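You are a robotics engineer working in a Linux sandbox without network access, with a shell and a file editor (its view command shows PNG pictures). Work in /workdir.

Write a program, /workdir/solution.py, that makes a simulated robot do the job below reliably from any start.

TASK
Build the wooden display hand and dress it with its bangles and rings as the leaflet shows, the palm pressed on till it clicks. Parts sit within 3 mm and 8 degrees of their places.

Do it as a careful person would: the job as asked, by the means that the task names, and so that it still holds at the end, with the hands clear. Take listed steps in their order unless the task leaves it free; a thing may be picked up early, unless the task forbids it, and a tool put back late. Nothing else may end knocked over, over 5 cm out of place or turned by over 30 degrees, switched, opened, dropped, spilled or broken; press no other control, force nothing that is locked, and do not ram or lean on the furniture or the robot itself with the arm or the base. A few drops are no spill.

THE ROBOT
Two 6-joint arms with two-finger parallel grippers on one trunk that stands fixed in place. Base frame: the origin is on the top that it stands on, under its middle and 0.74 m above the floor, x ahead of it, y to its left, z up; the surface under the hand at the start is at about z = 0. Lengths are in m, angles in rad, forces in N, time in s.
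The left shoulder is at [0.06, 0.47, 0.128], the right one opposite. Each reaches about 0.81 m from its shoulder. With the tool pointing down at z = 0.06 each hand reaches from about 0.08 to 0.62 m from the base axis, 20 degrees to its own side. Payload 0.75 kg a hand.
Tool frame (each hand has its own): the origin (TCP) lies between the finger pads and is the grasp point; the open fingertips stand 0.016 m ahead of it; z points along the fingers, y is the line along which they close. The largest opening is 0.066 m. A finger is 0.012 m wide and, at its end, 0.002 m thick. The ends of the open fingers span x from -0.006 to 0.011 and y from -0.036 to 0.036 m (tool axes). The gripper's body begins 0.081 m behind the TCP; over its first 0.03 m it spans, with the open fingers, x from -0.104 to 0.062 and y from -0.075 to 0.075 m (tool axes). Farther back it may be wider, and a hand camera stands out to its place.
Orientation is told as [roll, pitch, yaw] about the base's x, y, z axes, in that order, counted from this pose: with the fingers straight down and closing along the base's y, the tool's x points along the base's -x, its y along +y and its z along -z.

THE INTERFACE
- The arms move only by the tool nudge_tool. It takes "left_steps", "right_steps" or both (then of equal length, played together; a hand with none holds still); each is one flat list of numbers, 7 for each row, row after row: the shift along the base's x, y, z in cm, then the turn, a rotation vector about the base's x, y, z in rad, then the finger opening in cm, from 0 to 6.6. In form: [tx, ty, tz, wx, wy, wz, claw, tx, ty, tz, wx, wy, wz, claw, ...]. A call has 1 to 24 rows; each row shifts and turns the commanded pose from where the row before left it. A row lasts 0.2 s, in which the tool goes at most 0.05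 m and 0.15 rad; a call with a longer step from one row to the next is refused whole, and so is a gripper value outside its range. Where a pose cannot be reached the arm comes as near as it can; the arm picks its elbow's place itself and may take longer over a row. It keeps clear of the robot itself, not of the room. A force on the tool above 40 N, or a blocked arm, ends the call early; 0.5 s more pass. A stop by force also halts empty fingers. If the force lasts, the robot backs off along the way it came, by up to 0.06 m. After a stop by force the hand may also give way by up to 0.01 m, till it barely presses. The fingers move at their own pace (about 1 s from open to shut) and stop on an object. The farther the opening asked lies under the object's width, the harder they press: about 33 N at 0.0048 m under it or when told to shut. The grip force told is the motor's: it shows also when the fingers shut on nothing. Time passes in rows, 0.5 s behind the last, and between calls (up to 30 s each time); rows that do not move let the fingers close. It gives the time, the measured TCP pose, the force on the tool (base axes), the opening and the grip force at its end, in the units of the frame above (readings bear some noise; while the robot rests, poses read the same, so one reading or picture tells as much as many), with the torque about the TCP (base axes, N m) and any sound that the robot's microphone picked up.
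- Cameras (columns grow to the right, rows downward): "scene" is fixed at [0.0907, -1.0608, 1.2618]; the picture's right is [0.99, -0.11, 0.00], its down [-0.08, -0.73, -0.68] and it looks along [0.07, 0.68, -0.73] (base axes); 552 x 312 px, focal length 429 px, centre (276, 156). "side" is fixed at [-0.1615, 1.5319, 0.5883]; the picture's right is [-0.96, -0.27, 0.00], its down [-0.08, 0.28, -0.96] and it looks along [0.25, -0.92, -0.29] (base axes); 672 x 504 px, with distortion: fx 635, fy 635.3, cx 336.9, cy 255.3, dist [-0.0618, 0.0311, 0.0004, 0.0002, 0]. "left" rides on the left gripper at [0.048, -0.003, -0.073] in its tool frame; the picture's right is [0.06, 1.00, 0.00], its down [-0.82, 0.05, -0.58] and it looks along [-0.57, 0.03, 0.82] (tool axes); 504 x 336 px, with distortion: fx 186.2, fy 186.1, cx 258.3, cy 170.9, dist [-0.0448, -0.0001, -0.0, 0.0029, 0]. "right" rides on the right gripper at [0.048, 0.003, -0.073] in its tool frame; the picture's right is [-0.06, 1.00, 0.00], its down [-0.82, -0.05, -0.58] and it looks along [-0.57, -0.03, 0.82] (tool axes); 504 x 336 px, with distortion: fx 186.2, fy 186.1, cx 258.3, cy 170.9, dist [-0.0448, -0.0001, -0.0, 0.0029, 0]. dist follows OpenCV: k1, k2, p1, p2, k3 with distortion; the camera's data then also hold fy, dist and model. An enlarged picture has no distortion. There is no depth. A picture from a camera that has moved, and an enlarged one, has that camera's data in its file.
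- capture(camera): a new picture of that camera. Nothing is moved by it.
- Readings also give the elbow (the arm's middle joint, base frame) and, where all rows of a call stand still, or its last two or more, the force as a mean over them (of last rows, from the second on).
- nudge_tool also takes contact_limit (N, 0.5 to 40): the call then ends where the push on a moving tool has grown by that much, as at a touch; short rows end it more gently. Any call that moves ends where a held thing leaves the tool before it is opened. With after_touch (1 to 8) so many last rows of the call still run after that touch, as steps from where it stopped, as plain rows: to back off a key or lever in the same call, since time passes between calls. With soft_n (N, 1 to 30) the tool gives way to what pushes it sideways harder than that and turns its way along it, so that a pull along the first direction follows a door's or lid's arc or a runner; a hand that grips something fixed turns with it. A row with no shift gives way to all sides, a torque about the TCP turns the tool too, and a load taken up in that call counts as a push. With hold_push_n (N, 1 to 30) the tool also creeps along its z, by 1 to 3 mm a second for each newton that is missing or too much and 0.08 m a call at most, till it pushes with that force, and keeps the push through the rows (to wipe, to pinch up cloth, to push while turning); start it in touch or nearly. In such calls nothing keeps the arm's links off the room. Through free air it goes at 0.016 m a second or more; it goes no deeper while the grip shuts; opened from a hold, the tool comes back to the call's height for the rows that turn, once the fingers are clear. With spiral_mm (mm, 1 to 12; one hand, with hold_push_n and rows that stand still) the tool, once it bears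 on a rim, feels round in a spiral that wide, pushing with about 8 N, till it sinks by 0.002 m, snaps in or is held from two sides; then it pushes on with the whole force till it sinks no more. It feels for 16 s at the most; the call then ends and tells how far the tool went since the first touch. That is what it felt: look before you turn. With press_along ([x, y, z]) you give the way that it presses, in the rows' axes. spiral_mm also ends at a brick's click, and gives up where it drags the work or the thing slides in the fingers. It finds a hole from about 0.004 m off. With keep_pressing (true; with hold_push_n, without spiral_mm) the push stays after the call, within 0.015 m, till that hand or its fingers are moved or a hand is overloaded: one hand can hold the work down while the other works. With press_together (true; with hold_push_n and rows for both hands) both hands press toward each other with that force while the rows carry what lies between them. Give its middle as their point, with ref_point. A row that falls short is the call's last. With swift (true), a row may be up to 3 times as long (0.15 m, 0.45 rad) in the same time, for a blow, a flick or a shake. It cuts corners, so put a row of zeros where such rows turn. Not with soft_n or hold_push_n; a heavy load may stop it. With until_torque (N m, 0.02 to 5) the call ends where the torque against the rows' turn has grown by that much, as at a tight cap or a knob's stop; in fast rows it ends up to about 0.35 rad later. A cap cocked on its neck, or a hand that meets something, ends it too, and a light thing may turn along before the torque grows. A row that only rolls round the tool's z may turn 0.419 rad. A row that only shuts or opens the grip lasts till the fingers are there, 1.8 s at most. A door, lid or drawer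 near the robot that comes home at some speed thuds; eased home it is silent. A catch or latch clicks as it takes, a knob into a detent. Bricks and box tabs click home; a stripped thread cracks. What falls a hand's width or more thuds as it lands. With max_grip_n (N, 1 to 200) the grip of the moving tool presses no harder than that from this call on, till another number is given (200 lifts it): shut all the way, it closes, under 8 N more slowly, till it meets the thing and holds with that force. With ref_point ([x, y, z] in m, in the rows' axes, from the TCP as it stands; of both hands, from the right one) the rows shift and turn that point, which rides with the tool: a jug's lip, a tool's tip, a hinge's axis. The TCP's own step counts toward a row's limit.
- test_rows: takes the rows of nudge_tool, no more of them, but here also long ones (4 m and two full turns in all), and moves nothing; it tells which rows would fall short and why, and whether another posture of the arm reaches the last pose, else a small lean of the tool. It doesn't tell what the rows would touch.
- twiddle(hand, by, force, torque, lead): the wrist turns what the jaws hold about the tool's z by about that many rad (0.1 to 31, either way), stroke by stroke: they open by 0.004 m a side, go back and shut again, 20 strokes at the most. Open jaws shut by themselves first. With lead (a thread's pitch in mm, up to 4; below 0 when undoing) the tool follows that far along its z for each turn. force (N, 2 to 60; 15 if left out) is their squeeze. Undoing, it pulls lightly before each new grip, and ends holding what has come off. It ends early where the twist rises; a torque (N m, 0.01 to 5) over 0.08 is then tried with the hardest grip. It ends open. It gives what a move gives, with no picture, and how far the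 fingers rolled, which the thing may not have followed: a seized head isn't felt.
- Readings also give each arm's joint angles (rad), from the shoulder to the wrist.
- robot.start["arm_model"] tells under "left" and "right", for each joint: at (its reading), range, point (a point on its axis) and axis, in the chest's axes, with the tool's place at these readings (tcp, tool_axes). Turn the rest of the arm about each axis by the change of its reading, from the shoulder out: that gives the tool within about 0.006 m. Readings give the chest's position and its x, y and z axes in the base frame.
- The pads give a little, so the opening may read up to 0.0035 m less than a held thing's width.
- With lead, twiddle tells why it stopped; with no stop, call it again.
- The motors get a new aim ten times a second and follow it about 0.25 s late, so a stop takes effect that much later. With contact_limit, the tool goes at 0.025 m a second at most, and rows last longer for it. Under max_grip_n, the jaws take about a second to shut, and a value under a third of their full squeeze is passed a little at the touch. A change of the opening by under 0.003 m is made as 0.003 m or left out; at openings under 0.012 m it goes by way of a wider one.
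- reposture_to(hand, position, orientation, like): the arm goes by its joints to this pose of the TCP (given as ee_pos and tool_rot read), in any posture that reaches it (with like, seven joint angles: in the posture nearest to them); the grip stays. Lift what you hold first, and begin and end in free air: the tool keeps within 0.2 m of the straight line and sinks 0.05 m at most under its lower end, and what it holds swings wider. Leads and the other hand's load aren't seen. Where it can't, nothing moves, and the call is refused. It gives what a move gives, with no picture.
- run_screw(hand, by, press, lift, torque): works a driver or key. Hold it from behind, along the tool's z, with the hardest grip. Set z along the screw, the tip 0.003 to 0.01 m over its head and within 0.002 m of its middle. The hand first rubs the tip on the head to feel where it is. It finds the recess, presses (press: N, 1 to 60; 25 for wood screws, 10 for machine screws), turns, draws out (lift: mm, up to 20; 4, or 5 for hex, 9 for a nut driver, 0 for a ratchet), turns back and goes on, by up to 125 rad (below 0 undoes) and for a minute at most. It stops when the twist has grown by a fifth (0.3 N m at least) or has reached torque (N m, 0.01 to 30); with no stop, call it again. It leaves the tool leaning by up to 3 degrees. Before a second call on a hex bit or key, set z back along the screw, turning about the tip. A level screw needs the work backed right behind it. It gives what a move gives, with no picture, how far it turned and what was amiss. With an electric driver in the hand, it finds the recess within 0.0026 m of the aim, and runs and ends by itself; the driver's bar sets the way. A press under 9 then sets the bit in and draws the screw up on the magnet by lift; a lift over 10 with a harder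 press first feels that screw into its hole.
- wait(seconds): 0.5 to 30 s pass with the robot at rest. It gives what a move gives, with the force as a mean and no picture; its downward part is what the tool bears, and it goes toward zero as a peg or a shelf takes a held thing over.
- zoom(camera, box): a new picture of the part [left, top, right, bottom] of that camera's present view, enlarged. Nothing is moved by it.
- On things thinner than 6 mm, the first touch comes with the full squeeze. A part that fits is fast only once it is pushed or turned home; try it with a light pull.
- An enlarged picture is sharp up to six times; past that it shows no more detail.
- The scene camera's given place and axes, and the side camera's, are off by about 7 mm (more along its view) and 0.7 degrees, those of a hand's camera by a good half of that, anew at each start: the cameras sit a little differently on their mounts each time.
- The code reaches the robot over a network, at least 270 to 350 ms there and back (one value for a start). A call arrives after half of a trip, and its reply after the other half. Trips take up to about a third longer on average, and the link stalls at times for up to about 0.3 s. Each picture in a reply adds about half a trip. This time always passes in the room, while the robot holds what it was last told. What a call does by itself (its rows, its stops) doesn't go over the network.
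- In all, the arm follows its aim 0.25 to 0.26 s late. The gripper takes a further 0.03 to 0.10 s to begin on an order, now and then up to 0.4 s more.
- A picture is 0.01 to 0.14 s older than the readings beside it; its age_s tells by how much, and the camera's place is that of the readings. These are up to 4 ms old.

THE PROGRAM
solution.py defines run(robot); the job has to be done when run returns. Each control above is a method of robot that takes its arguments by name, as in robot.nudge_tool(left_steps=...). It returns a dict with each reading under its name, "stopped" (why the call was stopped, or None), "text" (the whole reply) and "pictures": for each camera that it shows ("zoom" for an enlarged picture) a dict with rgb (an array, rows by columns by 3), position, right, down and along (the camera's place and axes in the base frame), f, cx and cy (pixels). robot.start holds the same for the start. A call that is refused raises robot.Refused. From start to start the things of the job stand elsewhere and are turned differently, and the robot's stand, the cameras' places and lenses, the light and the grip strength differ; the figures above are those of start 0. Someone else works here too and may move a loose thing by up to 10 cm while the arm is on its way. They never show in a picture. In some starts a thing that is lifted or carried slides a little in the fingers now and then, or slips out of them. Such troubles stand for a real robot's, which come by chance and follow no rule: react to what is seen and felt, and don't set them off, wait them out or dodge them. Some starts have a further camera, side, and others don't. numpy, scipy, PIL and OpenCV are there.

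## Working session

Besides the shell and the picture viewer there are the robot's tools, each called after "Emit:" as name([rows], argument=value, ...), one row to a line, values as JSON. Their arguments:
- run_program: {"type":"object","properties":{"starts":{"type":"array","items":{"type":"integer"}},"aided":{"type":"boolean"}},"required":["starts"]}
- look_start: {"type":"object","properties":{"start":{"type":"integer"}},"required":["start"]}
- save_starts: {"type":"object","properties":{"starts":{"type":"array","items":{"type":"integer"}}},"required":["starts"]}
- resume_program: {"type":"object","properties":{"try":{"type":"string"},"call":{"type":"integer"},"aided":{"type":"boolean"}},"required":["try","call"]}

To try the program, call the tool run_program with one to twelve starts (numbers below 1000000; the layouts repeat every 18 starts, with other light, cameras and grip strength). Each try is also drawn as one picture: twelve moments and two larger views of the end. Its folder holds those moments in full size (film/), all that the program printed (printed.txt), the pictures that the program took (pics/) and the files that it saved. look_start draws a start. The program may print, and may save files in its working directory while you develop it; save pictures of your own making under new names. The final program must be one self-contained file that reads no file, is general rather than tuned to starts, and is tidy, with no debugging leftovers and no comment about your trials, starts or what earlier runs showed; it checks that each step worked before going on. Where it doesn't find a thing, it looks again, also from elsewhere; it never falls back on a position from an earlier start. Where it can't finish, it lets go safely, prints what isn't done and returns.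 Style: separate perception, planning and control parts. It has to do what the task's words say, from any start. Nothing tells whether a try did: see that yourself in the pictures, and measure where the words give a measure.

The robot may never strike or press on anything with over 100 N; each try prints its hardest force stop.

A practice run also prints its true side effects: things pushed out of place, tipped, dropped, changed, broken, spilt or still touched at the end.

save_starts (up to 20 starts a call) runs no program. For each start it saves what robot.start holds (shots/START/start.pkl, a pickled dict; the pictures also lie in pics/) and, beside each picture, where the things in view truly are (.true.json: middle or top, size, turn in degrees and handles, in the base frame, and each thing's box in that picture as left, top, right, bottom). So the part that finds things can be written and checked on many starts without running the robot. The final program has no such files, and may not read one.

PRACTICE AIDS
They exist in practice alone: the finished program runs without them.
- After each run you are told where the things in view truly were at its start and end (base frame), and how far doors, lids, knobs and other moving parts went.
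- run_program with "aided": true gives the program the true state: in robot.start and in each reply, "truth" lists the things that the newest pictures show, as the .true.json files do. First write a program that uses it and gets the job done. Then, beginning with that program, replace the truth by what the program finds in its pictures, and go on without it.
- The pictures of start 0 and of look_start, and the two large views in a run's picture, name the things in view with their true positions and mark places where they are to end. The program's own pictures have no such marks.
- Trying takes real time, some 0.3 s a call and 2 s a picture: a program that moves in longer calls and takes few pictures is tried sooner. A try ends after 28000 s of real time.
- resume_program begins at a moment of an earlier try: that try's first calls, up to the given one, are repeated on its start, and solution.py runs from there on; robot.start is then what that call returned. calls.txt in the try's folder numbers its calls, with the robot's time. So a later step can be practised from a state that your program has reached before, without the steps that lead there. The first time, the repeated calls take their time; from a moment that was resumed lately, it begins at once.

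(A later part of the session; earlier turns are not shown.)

View /workdir/tmp/m.png

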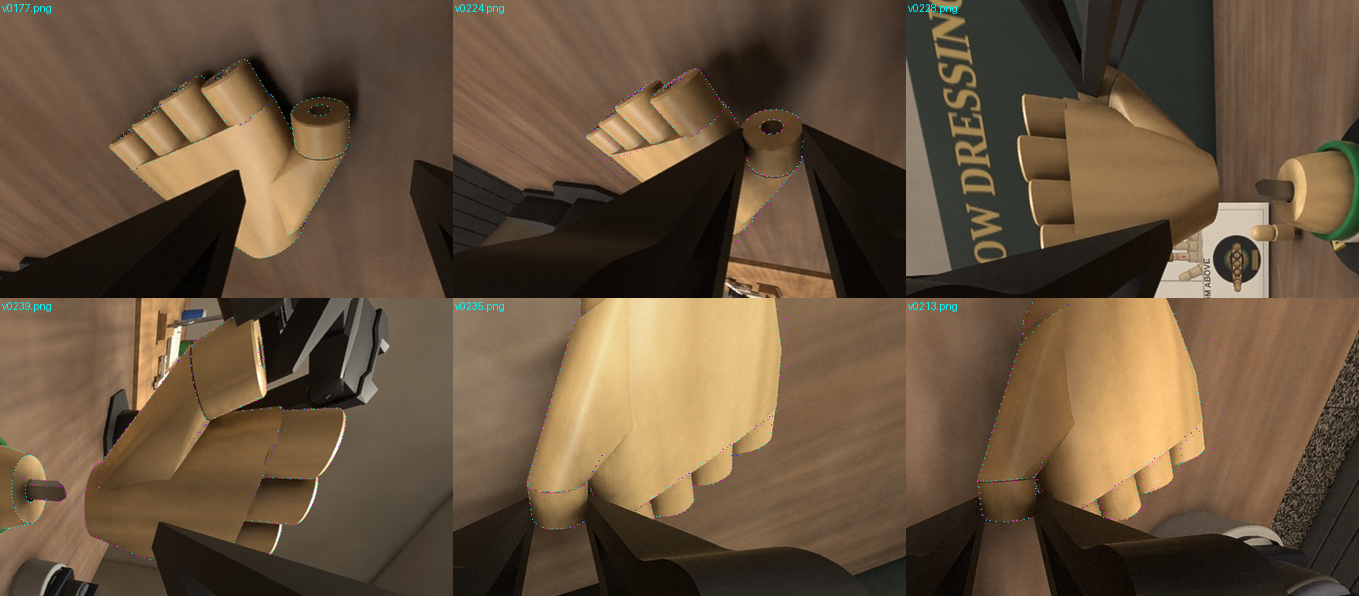

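```bash
cd /workdir && wc -l src/*.py && cat build.sh
```

```text
   114 src/10_geometry.py
    67 src/20_kinematics.py
   157 src/30_shapes.py
    41 src/35_kit.py
   214 src/40_pictures.py
    73 src/45_table.py
   178 src/50_belief.py
   104 src/55_eyes.py
   217 src/57_finder.py
   166 src/60_room.py
   260 src/65_plans.py
   245 src/70_arm.py
   151 src/75_scout.py
   205 src/80_work.py
   176 src/90_job.py
  2368 total
#!/bin/bash
cd /workdir; cat src/*.py $@ > solution.py; python3 -c "import ast;ast.parse(open('/workdir/solution.py').read())"
```

```bash
cd /workdir && cat src/90_job.py src/80_work.py
```

```text
# ======================================================================================
# Control: the job
# ======================================================================================


class Job:
    """The leaflet's steps in their order, each one checked and, if need be, done again."""

    def __init__(self, robot):
        self.arms = {}
        for side in ("left", "right"):
            self.arms[side] = Arm(robot, side, self.arms)
        self.troubles = (Trouble, robot.Refused)
        self.belief = Belief(self.arms)
        self.hands, self.eyes = Hands(self.arms, self.belief), Eyes(robot, self.arms, self.belief)
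        self.scout = Scout(self.hands, self.eyes)
        self.work = Work(self.scout)
        self.done, self.pushes, self.clicked = [], dict.fromkeys(SEATS, 0), False
        for side in self.arms:
            self.eyes.find_jaws(Picture(robot.start["pictures"][side], side + " camera"), side)

    def run(self):
        for side in self.arms:
            self.hands.shift(side, UP * 0.05, 0.03)
            self.hands.park(side)
        self.scout.survey()
        self.stand_foot()
        for name in SEATS:
            self.mount(name)
        self.review()

    def stand_foot(self):
        """Slide and turn the foot to where the arms reach all of the seats."""
        planner, plan = FootPlanner(self.belief), None
        self.scout.make_sure_of("foot")
        for _ in range(6):
            rating, goal = plan = plan or planner.place()
            if planner.rehearse(levelled(self.belief.pose("foot"))) >= rating or not (stroke := planner.stroke(goal)):
                return
            try:
                self.work.slide(*stroke)
            except self.troubles as trouble:
                print(f"Moving the foot: {trouble}.")
                plan = None
            self.hands.withdraw(stroke[0])
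            self.scout.settle_doubts()
            self.scout.make_sure_of("foot")

    def home(self, name):
        """Whether a part is down on its seat. Each push that it has had makes up for a little doubt."""
        (_, _, height), lean = seat_offset(self.belief, name)
        pushes = self.pushes[name]
        if self.belief.parents[name] != SEATS[name].bearer:
            return False
        if name == "palm":
            return height < 5 * MM and (self.clicked or pushes > 3)
        return height < ((0.8 if name in DIGITS else 1.6) + 0.7 * pushes) * MM and lean < (5 + 2 * pushes) * DEG

    def mount(self, name):
        unsure, tries_held = False, 0
        for _ in range(12):
            try:
                if unsure:
                    self.recover(name)
                if self.home(name):
                    break
                tries_held = tries_held + 1 if self.belief.root(name) else 0
                if tries_held == 2:
                    self.work.lay_down(self.belief.root(name), name)
                else:
                    unsure = not self.advance(name)
            except self.troubles as trouble:
                print(f"Fitting the {name}: {trouble}.")
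                unsure = True
        else:
            raise Trouble(f"the {name} could not be fitted")
        self.done.append(name)

    def advance(self, name):
        """Do what a part needs next. Returns whether it is then seen on its bearer."""
        belief, work, watchers = self.belief, self.work, []
        clicks = sum(arm.clicks for arm in self.arms.values())
        try:
            if belief.parents[name] == SEATS[name].bearer and name in PRESS_POINTS:
                work.press(name, PRESS_POINTS[name], 33 if name == "palm" else 12)
            else:
                side = belief.root(name) or self.fetch(name)
                work.fit(side, name)
                watchers.append(other_side(side))
        finally:
            self.clicked |= name == "palm" and sum(arm.clicks for arm in self.arms.values()) > clicks
        seen = self.scout.on_bearer(name, watchers)
        self.pushes[name] += seen
        return seen

    def fetch(self, name):
        """Take a part so that it can be seated, and return the side. If need be, it is first laid elsewhere."""
        work, planner = self.work, self.work.planner
        if name == "palm" and not planner.fetching(name)[1]:
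            self.stand_foot()
        for _ in range(3):
            direct = planner.fetching(name)[1]
            if not (choice := direct or planner.taking(name)):
                break
            side, grasp, hold = choice
            work.take(side, name, grasp, hold)
            if direct:
                return side
            work.lay_down(side, name)
            self.recover(name)
        raise Trouble(f"no hand can take the {name} and seat it")

    def recover(self, name):
        """Bring the hands clear and find out where a part has got to."""
        belief, scout = self.belief, self.scout
        dropped = side = belief.root(name)
        if side:
            self.arms[side].grip(0)
            if self.arms[side].holds():
                if not self.work.entered(name):
                    self.hands.shift(side, UP * 0.03, 0.005, free=False)
                belief.loosen(name, spread(2, 3), TIP)
                return
            belief.hang(name, None, spread(0, 0))
            self.arms[side].grip(0.03)
        for side in self.arms:
            self.hands.withdraw(side)
        scout.settle_doubts()
        last = belief.middle(name)
        if self.work.aside(name) < 0.03 and scout.on_bearer(name):
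            return
        if dropped:
            belief.put(name, *self.work.origins[name], spread(1, 1))
        for stand in belief.bearers(name)[:1]:
            scout.make_sure_of(stand)
        if not scout.still_there(name):
            scout.find_fallen(name, last)

    def review(self):
        """Look the finished hand over, and fit again what has come out of place."""
        for side in self.arms:
            self.hands.park(side)
        doubtful, across = [name for name in self.done if name != "wrist"], self.belief.pose("palm")[:3, 0]
        for side in self.scout.views(self.belief.middle("palm"),
                                     lambda way: 4 * abs(way[2] - 0.35) + 2 * abs(way @ across), 3, 0.09):
            doubtful = [name for name in doubtful
                        if not (self.scout.finder.on_bearer(side, name, SEATS[name]) and self.home(name))]
            if not doubtful:
                return
        for name in doubtful:
            if not (self.scout.on_bearer(name) and self.home(name)):
                self.done.remove(name)
                self.recover(name)
                self.mount(name)

    def leave(self):
        """Lay down what is still held and bring the hands clear."""
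        for side in sorted(self.arms, key=lambda side: not self.belief.resting_on(side)):
            try:
                for name in self.belief.resting_on(side):
                    self.work.lay_down(side, name)
                self.hands.withdraw(side)
                self.hands.park(side)
            except self.troubles as trouble:
                print(f"Clearing the {side} hand: {trouble}.")


def run(robot):
    job = Job(robot)
    try:
        job.run()
    except job.troubles as trouble:
        print(f"Stopping: {trouble}.")
    job.leave()
    left = [name for name in SEATS if name not in job.done]
    print("Not done: " + ", ".join(left) + "." if left else "The display hand is built and dressed.")
# ======================================================================================
# Control: the steps of the work
# ======================================================================================

PAYLOAD = 7.0
SWAY = 0.012


class Work:
    """Takes parts and seats them, one hand working and the other one watching."""

    def __init__(self, scout):
        self.scout, self.hands, self.eyes = scout, scout.hands, scout.eyes
        self.arms, self.belief = scout.arms, scout.belief
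        self.planner, self.origins = Planner(self.belief), {}

    def grasp(self, side, name, grasp, hold):
        belief, arm = self.belief, self.arms[side]

        def at(back):
            return belief.pose(name) @ hold @ pose(-UP * back)

        def look(margin, drift):
            belief.loosen([*belief.bearers(name), name][0], spread((drift, drift, 0.1), (0, 0, drift / 3)))
            if not self.eyes.look(side, name, margin):
                raise Trouble(f"the {name} is not where it was")

        arm.claw = max(grasp.opening, 0.045)
        self.planner.failed.append(at(0))
        self.hands.reach(side, [at(0) @ grasp.back, at(0)])
        self.scout.glance(side)
        look(0.02, 3)
        arm.claw = grasp.opening
        self.hands.line(side, at(0) @ grasp.back @ pose(UP * 0.031))
        look(0.012, 0.5)
        axis = belief.pose(side)[:3, 2]
        self.hands.settle(side, at(0) @ grasp.back @ pose(UP * 0.039), TIP, axis, 0.8 * MM, 3 * MM)
        self.hands.line(side, at(0), 0.004, free=False)
        if name != "palm":
            self.hands.settle(side, at(0), TIP, axis, MM, MM, 4)
        arm.grip(0, max_grip_n=grasp.squeeze)
        if not -0.004 < arm.opening - grasp.width < 0.002:
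            arm.grip(grasp.opening)
            raise Trouble(f"the jaws did not close on the {name}")
        self.planner.failed.pop()

    def let_go(self, side, name, back=STAND_OFF):
        self.arms[side].grip(self.planner.release(side, name))
        self.hands.line(side, self.belief.pose(side) @ back, 0.008)

    def slide(self, side, grasp, start, goal):
        """Walk the foot by its rod. It is too heavy to lift, and it turns only while it slides to and fro."""
        belief, arm = self.belief, self.arms[side]
        self.hands.park(other_side(side))
        self.grasp(side, "foot", grasp, grasp.pose)
        hold, step = inverse(start) @ belief.pose(side), step_between(start, goal)
        paces, done, force = int(max(norm(step[:3]) / 0.02, norm(step[3:]) / 0.2)) + 1, 0, 4.0
        try:
            for beat in range(2 * paces + 2):
                keeping_up = arm.opening < grasp.width + 0.002
                done += keeping_up
                sway = pose((0, SWAY * (-1) ** beat * (done <= paces), 0))
                force = self.hands.drag(side, stepped(start, step * min(done / paces, 1)) @ sway @ hold, PAYLOAD, force)
                if done > paces or arm.opening < grasp.width - 0.001:
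                    break
        finally:
            arm.bear(np.zeros(3))
            belief.put("foot", None, levelled(belief.pose(side) @ inverse(hold)), spread((6, 6, 0.3), (0.2, 0.2, 5)))
            arm.friction.doubt_aim(spread(2, 0.5))
            self.let_go(side, "foot", grasp.back)

    def take(self, side, name, grasp, hold):
        self.grasp(side, name, grasp, hold)
        self.origins[name] = self.belief.parents[name], self.belief.locals[name]
        self.belief.hang(name, side, spread(1.2, 2.5), TIP)
        if self.entered(name):
            return
        self.hands.shift(side, UP * 0.024, 0.004, rest=0, free=False)
        self.hands.shift(side, UP * 0.035)
        self.feel(side, name)
        self.eyes.look(side, name)

    def feel(self, side, name):
        if not self.arms[side].holds():
            raise Trouble(f"the {name} has slipped out of the jaws")

    def lay_down(self, side, name):
        """Lay a held part on a free spot of the table."""
        if self.entered(name):
            self.hands.shift(side, self.seat_axis(name) * (SEATS[name].entry + HOVER - self.height(name)), 0.004, free=False)
        goal = self.planner.laying(side, name)
        if goal is None:
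            raise Trouble(f"there is no room to lay the {name} down")
        self.hands.reach(side, [shifted(goal, UP * 0.05), goal])
        self.hands.line(side, goal, 0.004, free=False)
        self.belief.hang(name, None, spread((4, 4, 2), 4))
        self.let_go(side, name)

    def seat_axis(self, name):
        return (self.belief.pose(SEATS[name].bearer) @ SEATS[name].pose)[:3, 2]

    def height(self, name):
        return seat_offset(self.belief, name)[0][2]

    def aside(self, name):
        return norm(seat_offset(self.belief, name)[0][:2])

    def entered(self, name):
        return -0.005 < self.height(name) < SEATS[name].entry - 0.0025 and self.aside(name) < (0.01 if name in BANGLES else 0.005)

    def sight(self, side, name):
        """Look at a held part and its bearer with both cameras; if need be, allow for a slip of either."""
        belief, seat = self.belief, SEATS[name]
        self.feel(side, name)
        belief.loosen(name, spread(0.5, 0.7), TIP)
        for slip in (2, 5, 0):
            mouth = apply(belief.pose(seat.bearer) @ seat.lifted(seat.entry), seat.nose)
            points = np.vstack([apply(belief.pose(name), KIT[name].skin), mouth, mouth - UP * 0.02])
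            pictures = [self.eyes.picture(camera, points, 0.015) for camera in (other_side(side), side)]
            part = stand = False
            for picture in pictures:
                stand |= self.eyes.follow_stand(picture, seat.stand)
                part |= self.eyes.confirm(picture, name)
            self.eyes.accept(name, self.eyes.fit(pictures[0], name), 0.7)
            if part and (stand or self.entered(name)):
                return
            if part:
                belief.loosen("foot", spread((slip, slip, 0.2), (0.1, 0.1, slip)))
            else:
                belief.loosen(name, spread(slip, 1.5 * slip), TIP)
        raise Trouble(f"the {seat.bearer if part else name} could not be made out")

    def fit(self, side, name):
        """Carry a held part to its bearer, thread it on, lower it and let go."""
        belief, seat, hands = self.belief, SEATS[name], self.hands
        if self.entered(name):
            turn = pose((0, 0, 0), rz(heading((inverse(seat.pose) @ belief.between(seat.bearer, name))[:3, 0])))
        elif (turn := self.planner.seating(side, name, belief.between(name, side), self.arms[side].opening, 0.0)[1]) is None:
            raise Trouble(f"the {name} cannot be seated as it is held")

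        def at(height):
            return belief.pose(seat.bearer) @ seat.lifted(height) @ turn @ belief.between(name, side)

        mouth = belief.pose(seat.bearer) @ seat.lifted(seat.entry) @ pose(seat.nose)
        poses = [at(seat.entry + HOVER), at(seat.release), at(seat.release) @ STAND_OFF]
        if not self.entered(name):
            hands.reach(side, poses)
        self.scout.watch(side, mouth[:3, 3], mouth[:3, 2], poses)
        belief.loosen(name, spread(1.5, 2), TIP)
        self.sight(side, name)
        self.thread(side, name, at, mouth[:3, :3])
        self.lower(side, name, at)
        belief.hang(name, seat.bearer, spread(1.5, 2))
        self.let_go(side, name)

    def thread(self, side, name, at, axes):
        """Dip the part's leading end onto its bearer until the cameras show that it has gone on."""
        seat, hands = SEATS[name], self.hands
        for attempt in range(7):
            if self.entered(name):
                return
            hands.line(side, at(seat.entry + 0.007), 0.003 if attempt else 0.006, free=not attempt)
            self.sight(side, name)
            hands.dip(side, at(seat.entry), apply(self.belief.between(side, name), seat.nose), axes[:, 2], 0.004, 0.0055)
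            self.sight(side, name)
            if not self.entered(name) and self.aside(name) < 0.0023:
                hands.wiggle(side, axes)
                self.sight(side, name)
        if not self.entered(name):
            raise Trouble(f"the {name} did not go on")

    def lower(self, side, name, at):
        release, stalls = SEATS[name].release, 0
        while (height := self.height(name)) > release + 0.001 and stalls < 2:
            self.hands.line(side, at(height - 0.025 if height > release + 0.03 else release - 0.002), 0.0035, free=False)
            self.sight(side, name)
            stalls += self.height(name) > height - 0.0015

    def press(self, name, point, force):
        """Push on a point of a part with the shut fingertips, until it clicks or with this force."""
        belief = self.belief
        if (choice := self.planner.pressing(name, point)) is None:
            raise Trouble(f"no hand can press on the {name}")
        side, hold = choice
        arm, axis = self.arms[side], belief.pose(name)[:3, 2]

        def at(height):
            return belief.pose(name) @ shifted(hold, UP * height)

        arm.claw = 0.04
        self.hands.reach(side, [at(0.04), at(0)])
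        self.eyes.look(side, name)
        arm.grip(0, max_grip_n=200)
        self.hands.line(side, at(0.006), 0.006)
        self.hands.settle(side, at(0.005), TIP, axis, MM, 2.5 * MM)
        start, clicks = arm.aim, arm.clicks
        for depth in np.arange(0.012, 0.012 + force / 700, 0.005):
            stopped = arm.send([shifted(start, -axis * d) for d in (depth - 0.0025, depth)])
            if arm.clicks > clicks or stopped or arm.force @ axis > force + 4:
                break
        arm.send([stepped(arm.aim, step_between(arm.aim, start) * share) for share in np.linspace(0.2, 1, 5)])
        self.hands.line(side, at(0.045), 0.008)
        arm.claw = OPEN
```

```bash
cd /workdir && cat src/75_scout.py src/57_finder.py
```

```text
# ======================================================================================
# Control: looking around
# ======================================================================================


class Scout:
    """Brings the hands' cameras to where they see what has to be known."""

    def __init__(self, hands, eyes):
        self.hands, self.eyes, self.belief, self.arms = hands, eyes, eyes.belief, eyes.arms
        self.finder, self.doubted = Finder(self.belief, eyes), []

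    def view(self, target, cost, distances, short=0.1, aside=15 * DEG):
        """Bring an empty hand's camera to see a point. Returns its side, or None if neither can."""
        belief = self.belief
        for side, arm in sorted(self.arms.items(), key=lambda item: norm(item[1].kin.shoulder - target)):
            mount = belief.locals[side + " camera"]
            joints = Room(belief, side, OPEN, alone=True).viewpoint(belief.true_joints(side), mount, target, cost,
                                                                    distances, short, aside)
            if joints is None or belief.resting_on(side):
                continue
            goal, arm.claw = arm.kin.forward(joints), OPEN
            if not Room(belief, side).sees((goal @ mount)[:3, 3], target, short):
                self.hands.park(other_side(side))
            self.hands.reach(side, [goal])
            return side
        return None

    def views(self, target, cost, count, short):
        """Yields the side that sees a point, from a new direction each time."""
        used = []
        for _ in range(count):
            side = self.view(target, lambda way: cost(way) + sum(3 * max(way @ other, 0) ** 4 for other in used),
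                             (0.24, 0.3, 0.38), short)
            if side:
                used.append(self.way_to_camera(side, target))
                yield side

    def way_to_camera(self, side, point):
        return unit(self.belief.pose(side + " camera")[:3, 3] - point)

    def watch(self, side, point, axis, poses):
        """Bring the other hand's camera to see a point from the side, across the working hand's own view."""
        belief, mate = self.belief, other_side(side)
        own = unit(np.cross(axis, np.cross(self.way_to_camera(side, point), axis)))
        room = Room(belief, mate, OPEN, reserved=[self.arms[side].kin.solve(T) for T in poses])
        joints = room.viewpoint(belief.true_joints(mate), belief.locals[mate + " camera"], point,
                                lambda way: 2.5 * (way @ own) ** 2 + 2 * abs(way @ axis - 0.35))
        if joints is None:
            raise Trouble("there is no free view of the work")
        self.arms[mate].claw = OPEN
        self.hands.go(mate, joints)

    def scan(self, side):
        """Look for the missing things. A small one counts as found only if another view shows it too."""
        small = [name for name in self.belief.missing if KIT[name].girth < 0.02]
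        self.finder.scan(side, Room(self.belief, side))
        for name in small:
            if name in self.belief and not self.still_there(name):
                self.belief.missing.append(name)

    def search(self, around):
        """Look over the table, from a point outward, until no part is missing."""
        for rise, distances in ((0.92, (0.38, 0.44)), (0.75, (0.34, 0.4)), (0.98, (0.28, 0.34))):
            while self.belief.lacks_parts() and (target := self.finder.next_target(around)) is not None:
                if side := self.view(target, lambda way: 4 * abs(way[2] - rise), distances, aside=9 * DEG):
                    self.scan(side)
            if not self.belief.lacks_parts():
                return
            self.finder.start_over()
            self.belief.unsettle()
        raise Trouble("not found: " + ", ".join(name for name in self.belief.missing if name not in SCENERY))

    def find_leaflet(self):
        for y in (0.22, 0.4, 0.0, -0.25):
            if "leaflet" in self.belief:
                return
            if side := self.view(np.array([0.52, y, 0.1]), lambda way: 6 * norm(way - (-0.6, 0, 0.8)), (0.5, 0.56), 0.25):
                self.scan(side)

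    def read_board(self):
        for front, rise in ((-1, 0.6), (1, 0.65), (-1, 0.8), (1, 0.45), (-1, 0.45)):
            best = self.belief.pose("board")[:3, :3] @ (0, front * np.sqrt(1 - rise ** 2), rise)
            side = self.view(self.belief.middle("board") + UP * 0.03, lambda way: 4 * norm(way - best), (0.32, 0.38))
            if side and self.finder.read_board(side):
                return side
            if front > 0:
                self.find_anew("board")
        raise Trouble("the fingers and rings on the board could not be told apart")

    def survey(self):
        """Find everything. The thumb comes last, when the fingers that it resembles are known."""
        for side in self.arms:
            self.scan(side)
        self.find_leaflet()
        self.finder.start_over()
        self.search(np.array([0.25, 0, 0]))
        self.finder.sort_bangles()
        self.finder.miss("leaflet")
        self.find_leaflet()
        side = self.read_board()
        self.finder.miss("thumb")
        self.scan(side)
        self.search(self.belief.middle("board"))

    def find_anew(self, name):
        around = self.belief.middle(name) * (1, 1, 0)
        self.finder.miss(name)
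        self.search(around)

    def find_fallen(self, name, last):
        """Look for a part near where it fell: on the board and on the foot, then on the table."""
        belief, finder = self.belief, self.finder
        finder.miss(name)
        for deck in DECKS:
            if KIT[name].girth < 0.02 and norm((belief.middle(deck) - last)[:2]) < 0.2:
                for side in self.views(belief.pose(deck)[:3, 3], lambda way: 8 * abs(way[2] - 0.85), 2, 0.13):
                    if finder.on_deck(side, name, deck, Room(belief, side)) and self.still_there(name):
                        return
                    finder.miss(name)
        self.search(last * (1, 1, 0))

    def still_there(self, name):
        sides = self.views(self.belief.middle(name), lambda way: 3 * abs(way[2] - 0.7), 2, KIT[name].shape.radius + 0.02)
        return any(self.finder.recognise(side, name) for side in sides)

    def make_sure_of(self, name):
        if not self.still_there(name):
            self.find_anew(name)

    def glance(self, side):
        """Before a hand goes down among the things, see that none of them has been moved."""
        gone = self.finder.check(self.eyes.picture(side), Room(self.belief, side))
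        self.doubted = [name for name in gone if not self.finder.recognise(side, name)]
        if self.doubted:
            raise Trouble(f"the {self.doubted[0]} is not where it was")

    def settle_doubts(self):
        while self.doubted:
            self.make_sure_of(self.doubted.pop())

    def on_bearer(self, name, sides=()):
        """Whether a part is on its bearer, as those given cameras that see it from the side or else new views show."""
        seat = SEATS[name]
        place = self.belief.pose(seat.bearer) @ seat.pose
        middle, axis = apply(place, KIT[name].shape.middle), place[:3, 2]
        sides = chain([side for side in sides if self.way_to_camera(side, middle) @ axis < 0.6],
                      self.views(middle, lambda way: 4 * abs(way @ axis - 0.35), 2, 0.065))
        return any(self.finder.on_bearer(side, name, seat) for side in sides)


DECKS = {"board": np.array([(x, y, z) for x in (-80, -27, 27, 80) for y, z in ((-40, 5), (-4, 5), (33.5, 22))]) * MM,
         "foot": oval(50, 50, FOOT_TOP, 6) * MM}


def resting_poses(name, leans=()):
    """The ways in which a thing can rest on the table, each with the turns that look different."""
    tilts = (95, -95) if name == "palm" else (0, 90) if KIT[name].girth < 0.03 else (0,)
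    for tilt in (*tilts, *leans):
        R = rx(tilt * DEG)
        rest = pose(UP * max(-(KIT[name].shape.corners @ R[2]).min(), 0), R)
        yaws = np.arange(0, 360, 15) if tilt or name in ("foot", "board", "case") else [0]
        yield [pose((0, 0, 0), rz(yaw * DEG)) @ rest for yaw in yaws]


def centred(name, rest, spot):
    """A resting pose, shifted so that the thing's middle lies over a spot."""
    return shifted(rest, (spot - apply(rest, KIT[name].shape.middle)) * (1, 1, 0))


class Finder:
    """Finds the things whose places are not known."""

    def __init__(self, belief, eyes):
        self.belief, self.eyes = belief, eyes
        belief.missing = ["leaflet", "foot", "board", "palm", "wrist", *BANGLES, "case"]
        self.redness, self.leads, self.followed = {}, [], []
        self.cells = np.array([(x, y, 0) for x in np.arange(-0.1, 0.66, 0.05) for y in np.arange(-0.55, 0.56, 0.05)])
        self.seen = np.zeros(len(self.cells), bool)

    def miss(self, name):
        self.belief.missing = sorted({*self.belief.missing, name}, key=lambda name: (-KIT[name].girth, name))
        self.start_over()

    def start_over(self):
        self.seen[:], self.leads, self.followed = False, [], []

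    def next_target(self, around):
        """Where to look next: at the unseen table around a point, then at patches that could not be made out."""
        unseen = self.cells[~self.seen]
        if len(unseen):
            target = unseen[((cdist(unseen, unseen) < 0.12) @ np.exp(-norm(unseen - around) / 0.12)).argmax()]
            self.seen |= norm(self.cells - target) < 0.06
            return target
        for name, spot in self.leads:
            if name in self.belief.missing and all(norm(spot - other) > 0.06 for other in self.followed):
                self.followed.append(spot)
                return spot if len(self.followed) < 6 else None
        return None

    def best_guess(self, picture, name, parent, guesses, deviations, share=0.55):
        """The best fit that starts from one of the guessed poses, and that guess. Unlikely fits count for nothing."""
        belief, camera = self.belief, picture.camera
        view, doubt = belief.between(camera, parent), belief.doubt(camera, parent)
        others = self.eyes.in_view(camera, [name])
        fits = []
        for guess in guesses:
            A, own = adjoint(inverse(guess)), adjoint(pose((0, 0, 0), guess[:3, :3].T)) * deviations
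            fit = Fit(picture, KIT[name].shape, view @ guess, A @ doubt @ A.T + own @ own.T, others)
            if fit.share < share or fit.surprise > 5:
                fit.support, fit.score = 0.0, -np.inf
            fits.append((fit, guess))
        return max(fits, key=lambda pair: pair[0].score)

    def locate(self, picture, name, guesses):
        """Believe the thing on the table if a guess leads to a good fit. Only a sure fit also corrects the arm."""
        turn = 7 if len(guesses) > 1 else 0
        level, loose = spread((30, 30, 0.3), (0.2, 0.2, turn)), spread((40, 40, 15), (3, 3, turn))
        fit, guess = self.best_guess(picture, name, None, guesses, loose if name in SCENERY else level)
        if fit.support < LEAST_SUPPORT.get(name, 0.8):
            return False
        mask = picture.silhouette(KIT[name].shape, fit.placed)
        if picture.clutter(picture.surroundings(mask)) > 0.45 or name in BANGLES and not self.same_bangle(name, picture, mask):
            return False
        self.belief.put(name, None, guess, loose if name in SCENERY or fit.support < 0.88 else level)
        self.belief.absorb(name, fit)
        if name == "foot" and not self.face_foot(picture):
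            return False
        self.belief.missing.remove(name)
        return True

    def same_bangle(self, name, picture, mask):
        """Whether a bangle is nearest in colour to the one that was first given this name."""
        redness = np.tanh(tint(picture, mask)[1] / 0.3)
        self.redness.setdefault(name, redness)
        return min(self.redness, key=lambda other: abs(self.redness[other] - redness)) == name

    def recognise(self, side, name):
        """Whether a close picture shows a thing about where it is believed."""
        picture = self.eyes.picture(side, apply(self.belief.pose(name), KIT[name].skin))
        return self.eyes.confirm(picture, name, 0.7) and (name != "foot" or self.face_foot(picture))

    def face_foot(self, picture):
        """Turn the believed foot to where its bright name plate shows."""
        belief, angles = self.belief, np.arange(0, 360, 2) * DEG
        circle = np.c_[50.2 * np.sin(angles), -50.2 * np.cos(angles), np.full(180, FOOT_TOP)] * MM
        pixels = picture.project(apply(belief.between(picture.camera, "foot"), circle))
        tones = picture.across(picture.tones, pixels, pixels, [0])[:, 0]
        brass = (tones[:, 0] + 2 * tones[:, 2]) * picture.holds(pixels)
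        brass = np.convolve(np.r_[brass[-14:], brass, brass[:14]], np.ones(29) / 29, "valid")
        if brass.max() < np.median(brass) + 60:
            return False
        belief.turn("foot", angles[brass.argmax()])
        belief.loosen("foot", spread(0, (0, 0, 8)))
        return self.eyes.confirm(picture, "foot")

    def on_bearer(self, side, name, seat):
        """Whether a part shows on its bearer, near its seat or else higher up."""
        belief, bearer = self.belief, seat.bearer
        guesses, near = [seat.lifted(height) for height in np.arange(0, seat.entry, 0.003)], 5 if name in DIGITS else 3
        points = [apply(belief.pose(bearer) @ T, KIT[name].skin) for T in (seat.lifted(-0.015), guesses[-1])]
        picture = self.eyes.picture(side, np.vstack(points))
        self.eyes.follow_stand(picture, seat.stand)
        aside = 0.4 if name in DIGITS else 0.8
        play = spread((aside, aside, 1.5), (2.5, 2.5, 2.5 if name == "palm" else 0))
        for some in filter(None, (guesses[:near], guesses[near:])):
            fit, guess = self.best_guess(picture, name, bearer, some, play, 0.25)
            if fit.support >= 0.7:
                belief.put(name, bearer, guess, play)
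                belief.absorb(name, fit)
                return True
        return False

    def on_deck(self, side, name, deck, room):
        """Whether a small part that is missing shows lying on the board or on the foot."""
        belief = self.belief
        picture = self.eyes.picture(side, apply(belief.pose(deck), KIT[deck].skin))
        self.eyes.confirm(picture, deck)
        rests = [rest for some in resting_poses(name, () if name in DIGITS else (35,)) for rest in some[::2]]
        play, found = spread((14, 14, 2.5), (6, 6, 12)), []
        for spot in DECKS[deck]:
            guesses = [shifted(centred(name, rest, spot), UP * spot[2]) for rest in rests]
            fit, guess = self.best_guess(picture, name, deck, guesses, play)
            middle = apply(belief.pose(picture.camera) @ fit.placed, KIT[name].shape.middle)
            if fit.support >= 0.8 and room.distances(middle[None])[0] > 0.001:
                found.append((fit, guess))
        if found:
            fit, guess = max(found, key=lambda pair: pair[0].score)
            belief.put(name, deck, guess, play)
            belief.absorb(name, fit)
            belief.missing.remove(name)
        return bool(found)

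    def sort_bangles(self):
        found = sorted(BANGLES, key=self.redness.get, reverse=True)
        self.belief.rename(found, BANGLES)
        self.redness = {new: self.redness[old] for old, new in zip(found, BANGLES)}

    def read_board(self, side):
        """Tell the fingers on the board apart by their lengths, and the rings by their colours."""
        belief = self.belief
        picture = self.eyes.picture(side, apply(belief.pose("board"), block(110, 52, 0, 100).reshape(-1, 3) * MM), 0.01)
        if not self.eyes.confirm(picture, "board", 0.7):
            return False
        play, holes = spread((0.4, 0.4, 0.2), (1, 1, 0)), [pose(np.array(hole) * MM) for hole in BOARD_HOLES]
        fits = [[self.best_guess(picture, name, "board", [hole], play)[0] for hole in holes] for name in FINGERS]
        _, places = linear_sum_assignment([[-max(fit.score, 0) for fit in row] for row in fits])
        places[[0, 2]] = np.sort(places[[0, 2]])
        if min(row[k].support for row, k in zip(fits, places)) < 0.7:
            return False
        for name, k in zip(FINGERS, places):
            belief.put(name, "board", holes[k], play)
        rings = [name for name, _, _ in RINGS]
        for name, post in zip(rings, BOARD_POSTS):
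            belief.put(name, "board", pose(np.array(post) * MM), spread((0.6, 0.6, 0.2), 0.2))
        if not all(self.eyes.confirm(picture, name) for name in rings):
            return False
        masks = {name: picture.silhouette(RING, belief.between(picture.camera, name)) for name in rings}
        belief.rename(sorted(rings, key=lambda name: -tint(picture, masks[name])[2]), rings)
        return True

    def check(self, picture, room):
        """Follow the known things on the table in a wide picture. Returns those that plainly are not there."""
        belief, gone = self.belief, []
        eye = belief.pose(picture.camera)[:3, 3]
        for name in sorted(belief.things(), key=lambda name: -KIT[name].girth):
            if belief.parents[name] is None and name not in SCENERY and KIT[name].girth > 0.02:
                fit, middle = self.eyes.track(picture, name), belief.middle(name)
                self.eyes.accept(name, fit, 0.85)
                plain = fit.share > 0.7 and norm(eye - middle) < 0.4 and room.sees(eye, middle, KIT[name].shape.radius)
                if plain and fit.support < 0.35:
                    gone.append(name)
        return gone

    def scan(self, side, room):
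        """Take a wide picture, check the known things in it and look for the missing ones."""
        belief, eyes, camera = self.belief, self.eyes, side + " camera"
        picture = eyes.picture(side)
        eyes.find_jaws(picture, side)
        self.check(picture, room)
        if "leaflet" in belief.missing:
            self.locate(picture, "leaflet", [pose((x, y, 0), rz(yaw * DEG)) for x in (0.52, 0.6)
                                             for y in np.arange(-0.45, 0.5, 0.1) for yaw in (-105, -90, -75)])
        view = TableView(picture, belief.pose(camera))
        view.cover(jaws_shape(belief.arms[side].opening, (90, 65, 52, 0)), belief.between(camera, side), 6)
        view.cover_balls(room.balls)
        self.seen |= view.shows(self.cells) | (room.distances(self.cells) < 0.02)
        covered = set()
        for name in [name for name in belief.missing if name != "leaflet"]:
            for known in set(belief.things()) - covered:
                view.cover(KIT[known].shape, belief.between(camera, known), 3)
                covered.add(known)
            self.examine(side, name, view, room)

    def examine(self, side, name, view, room):
        """Look closely at each patch that may be the thing."""
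        shape, rests = KIT[name].shape, list(resting_poses(name))
        height = FOOT_TOP * MM if name == "foot" else apply(rests[0][0], shape.middle)[2]
        for spot in view.spots(KIT[name], height):
            if room.distances(spot[None])[0] < 0 or any(norm(spot - lead) < 1e-6 for _, lead in self.leads):
                continue
            picture = self.eyes.picture(side, spot[None], 1.1 * shape.radius + 0.015)
            for rest in rests:
                if self.locate(picture, name, [centred(name, T, spot) for T in rest]):
                    return
            self.leads.append((name, spot))
```

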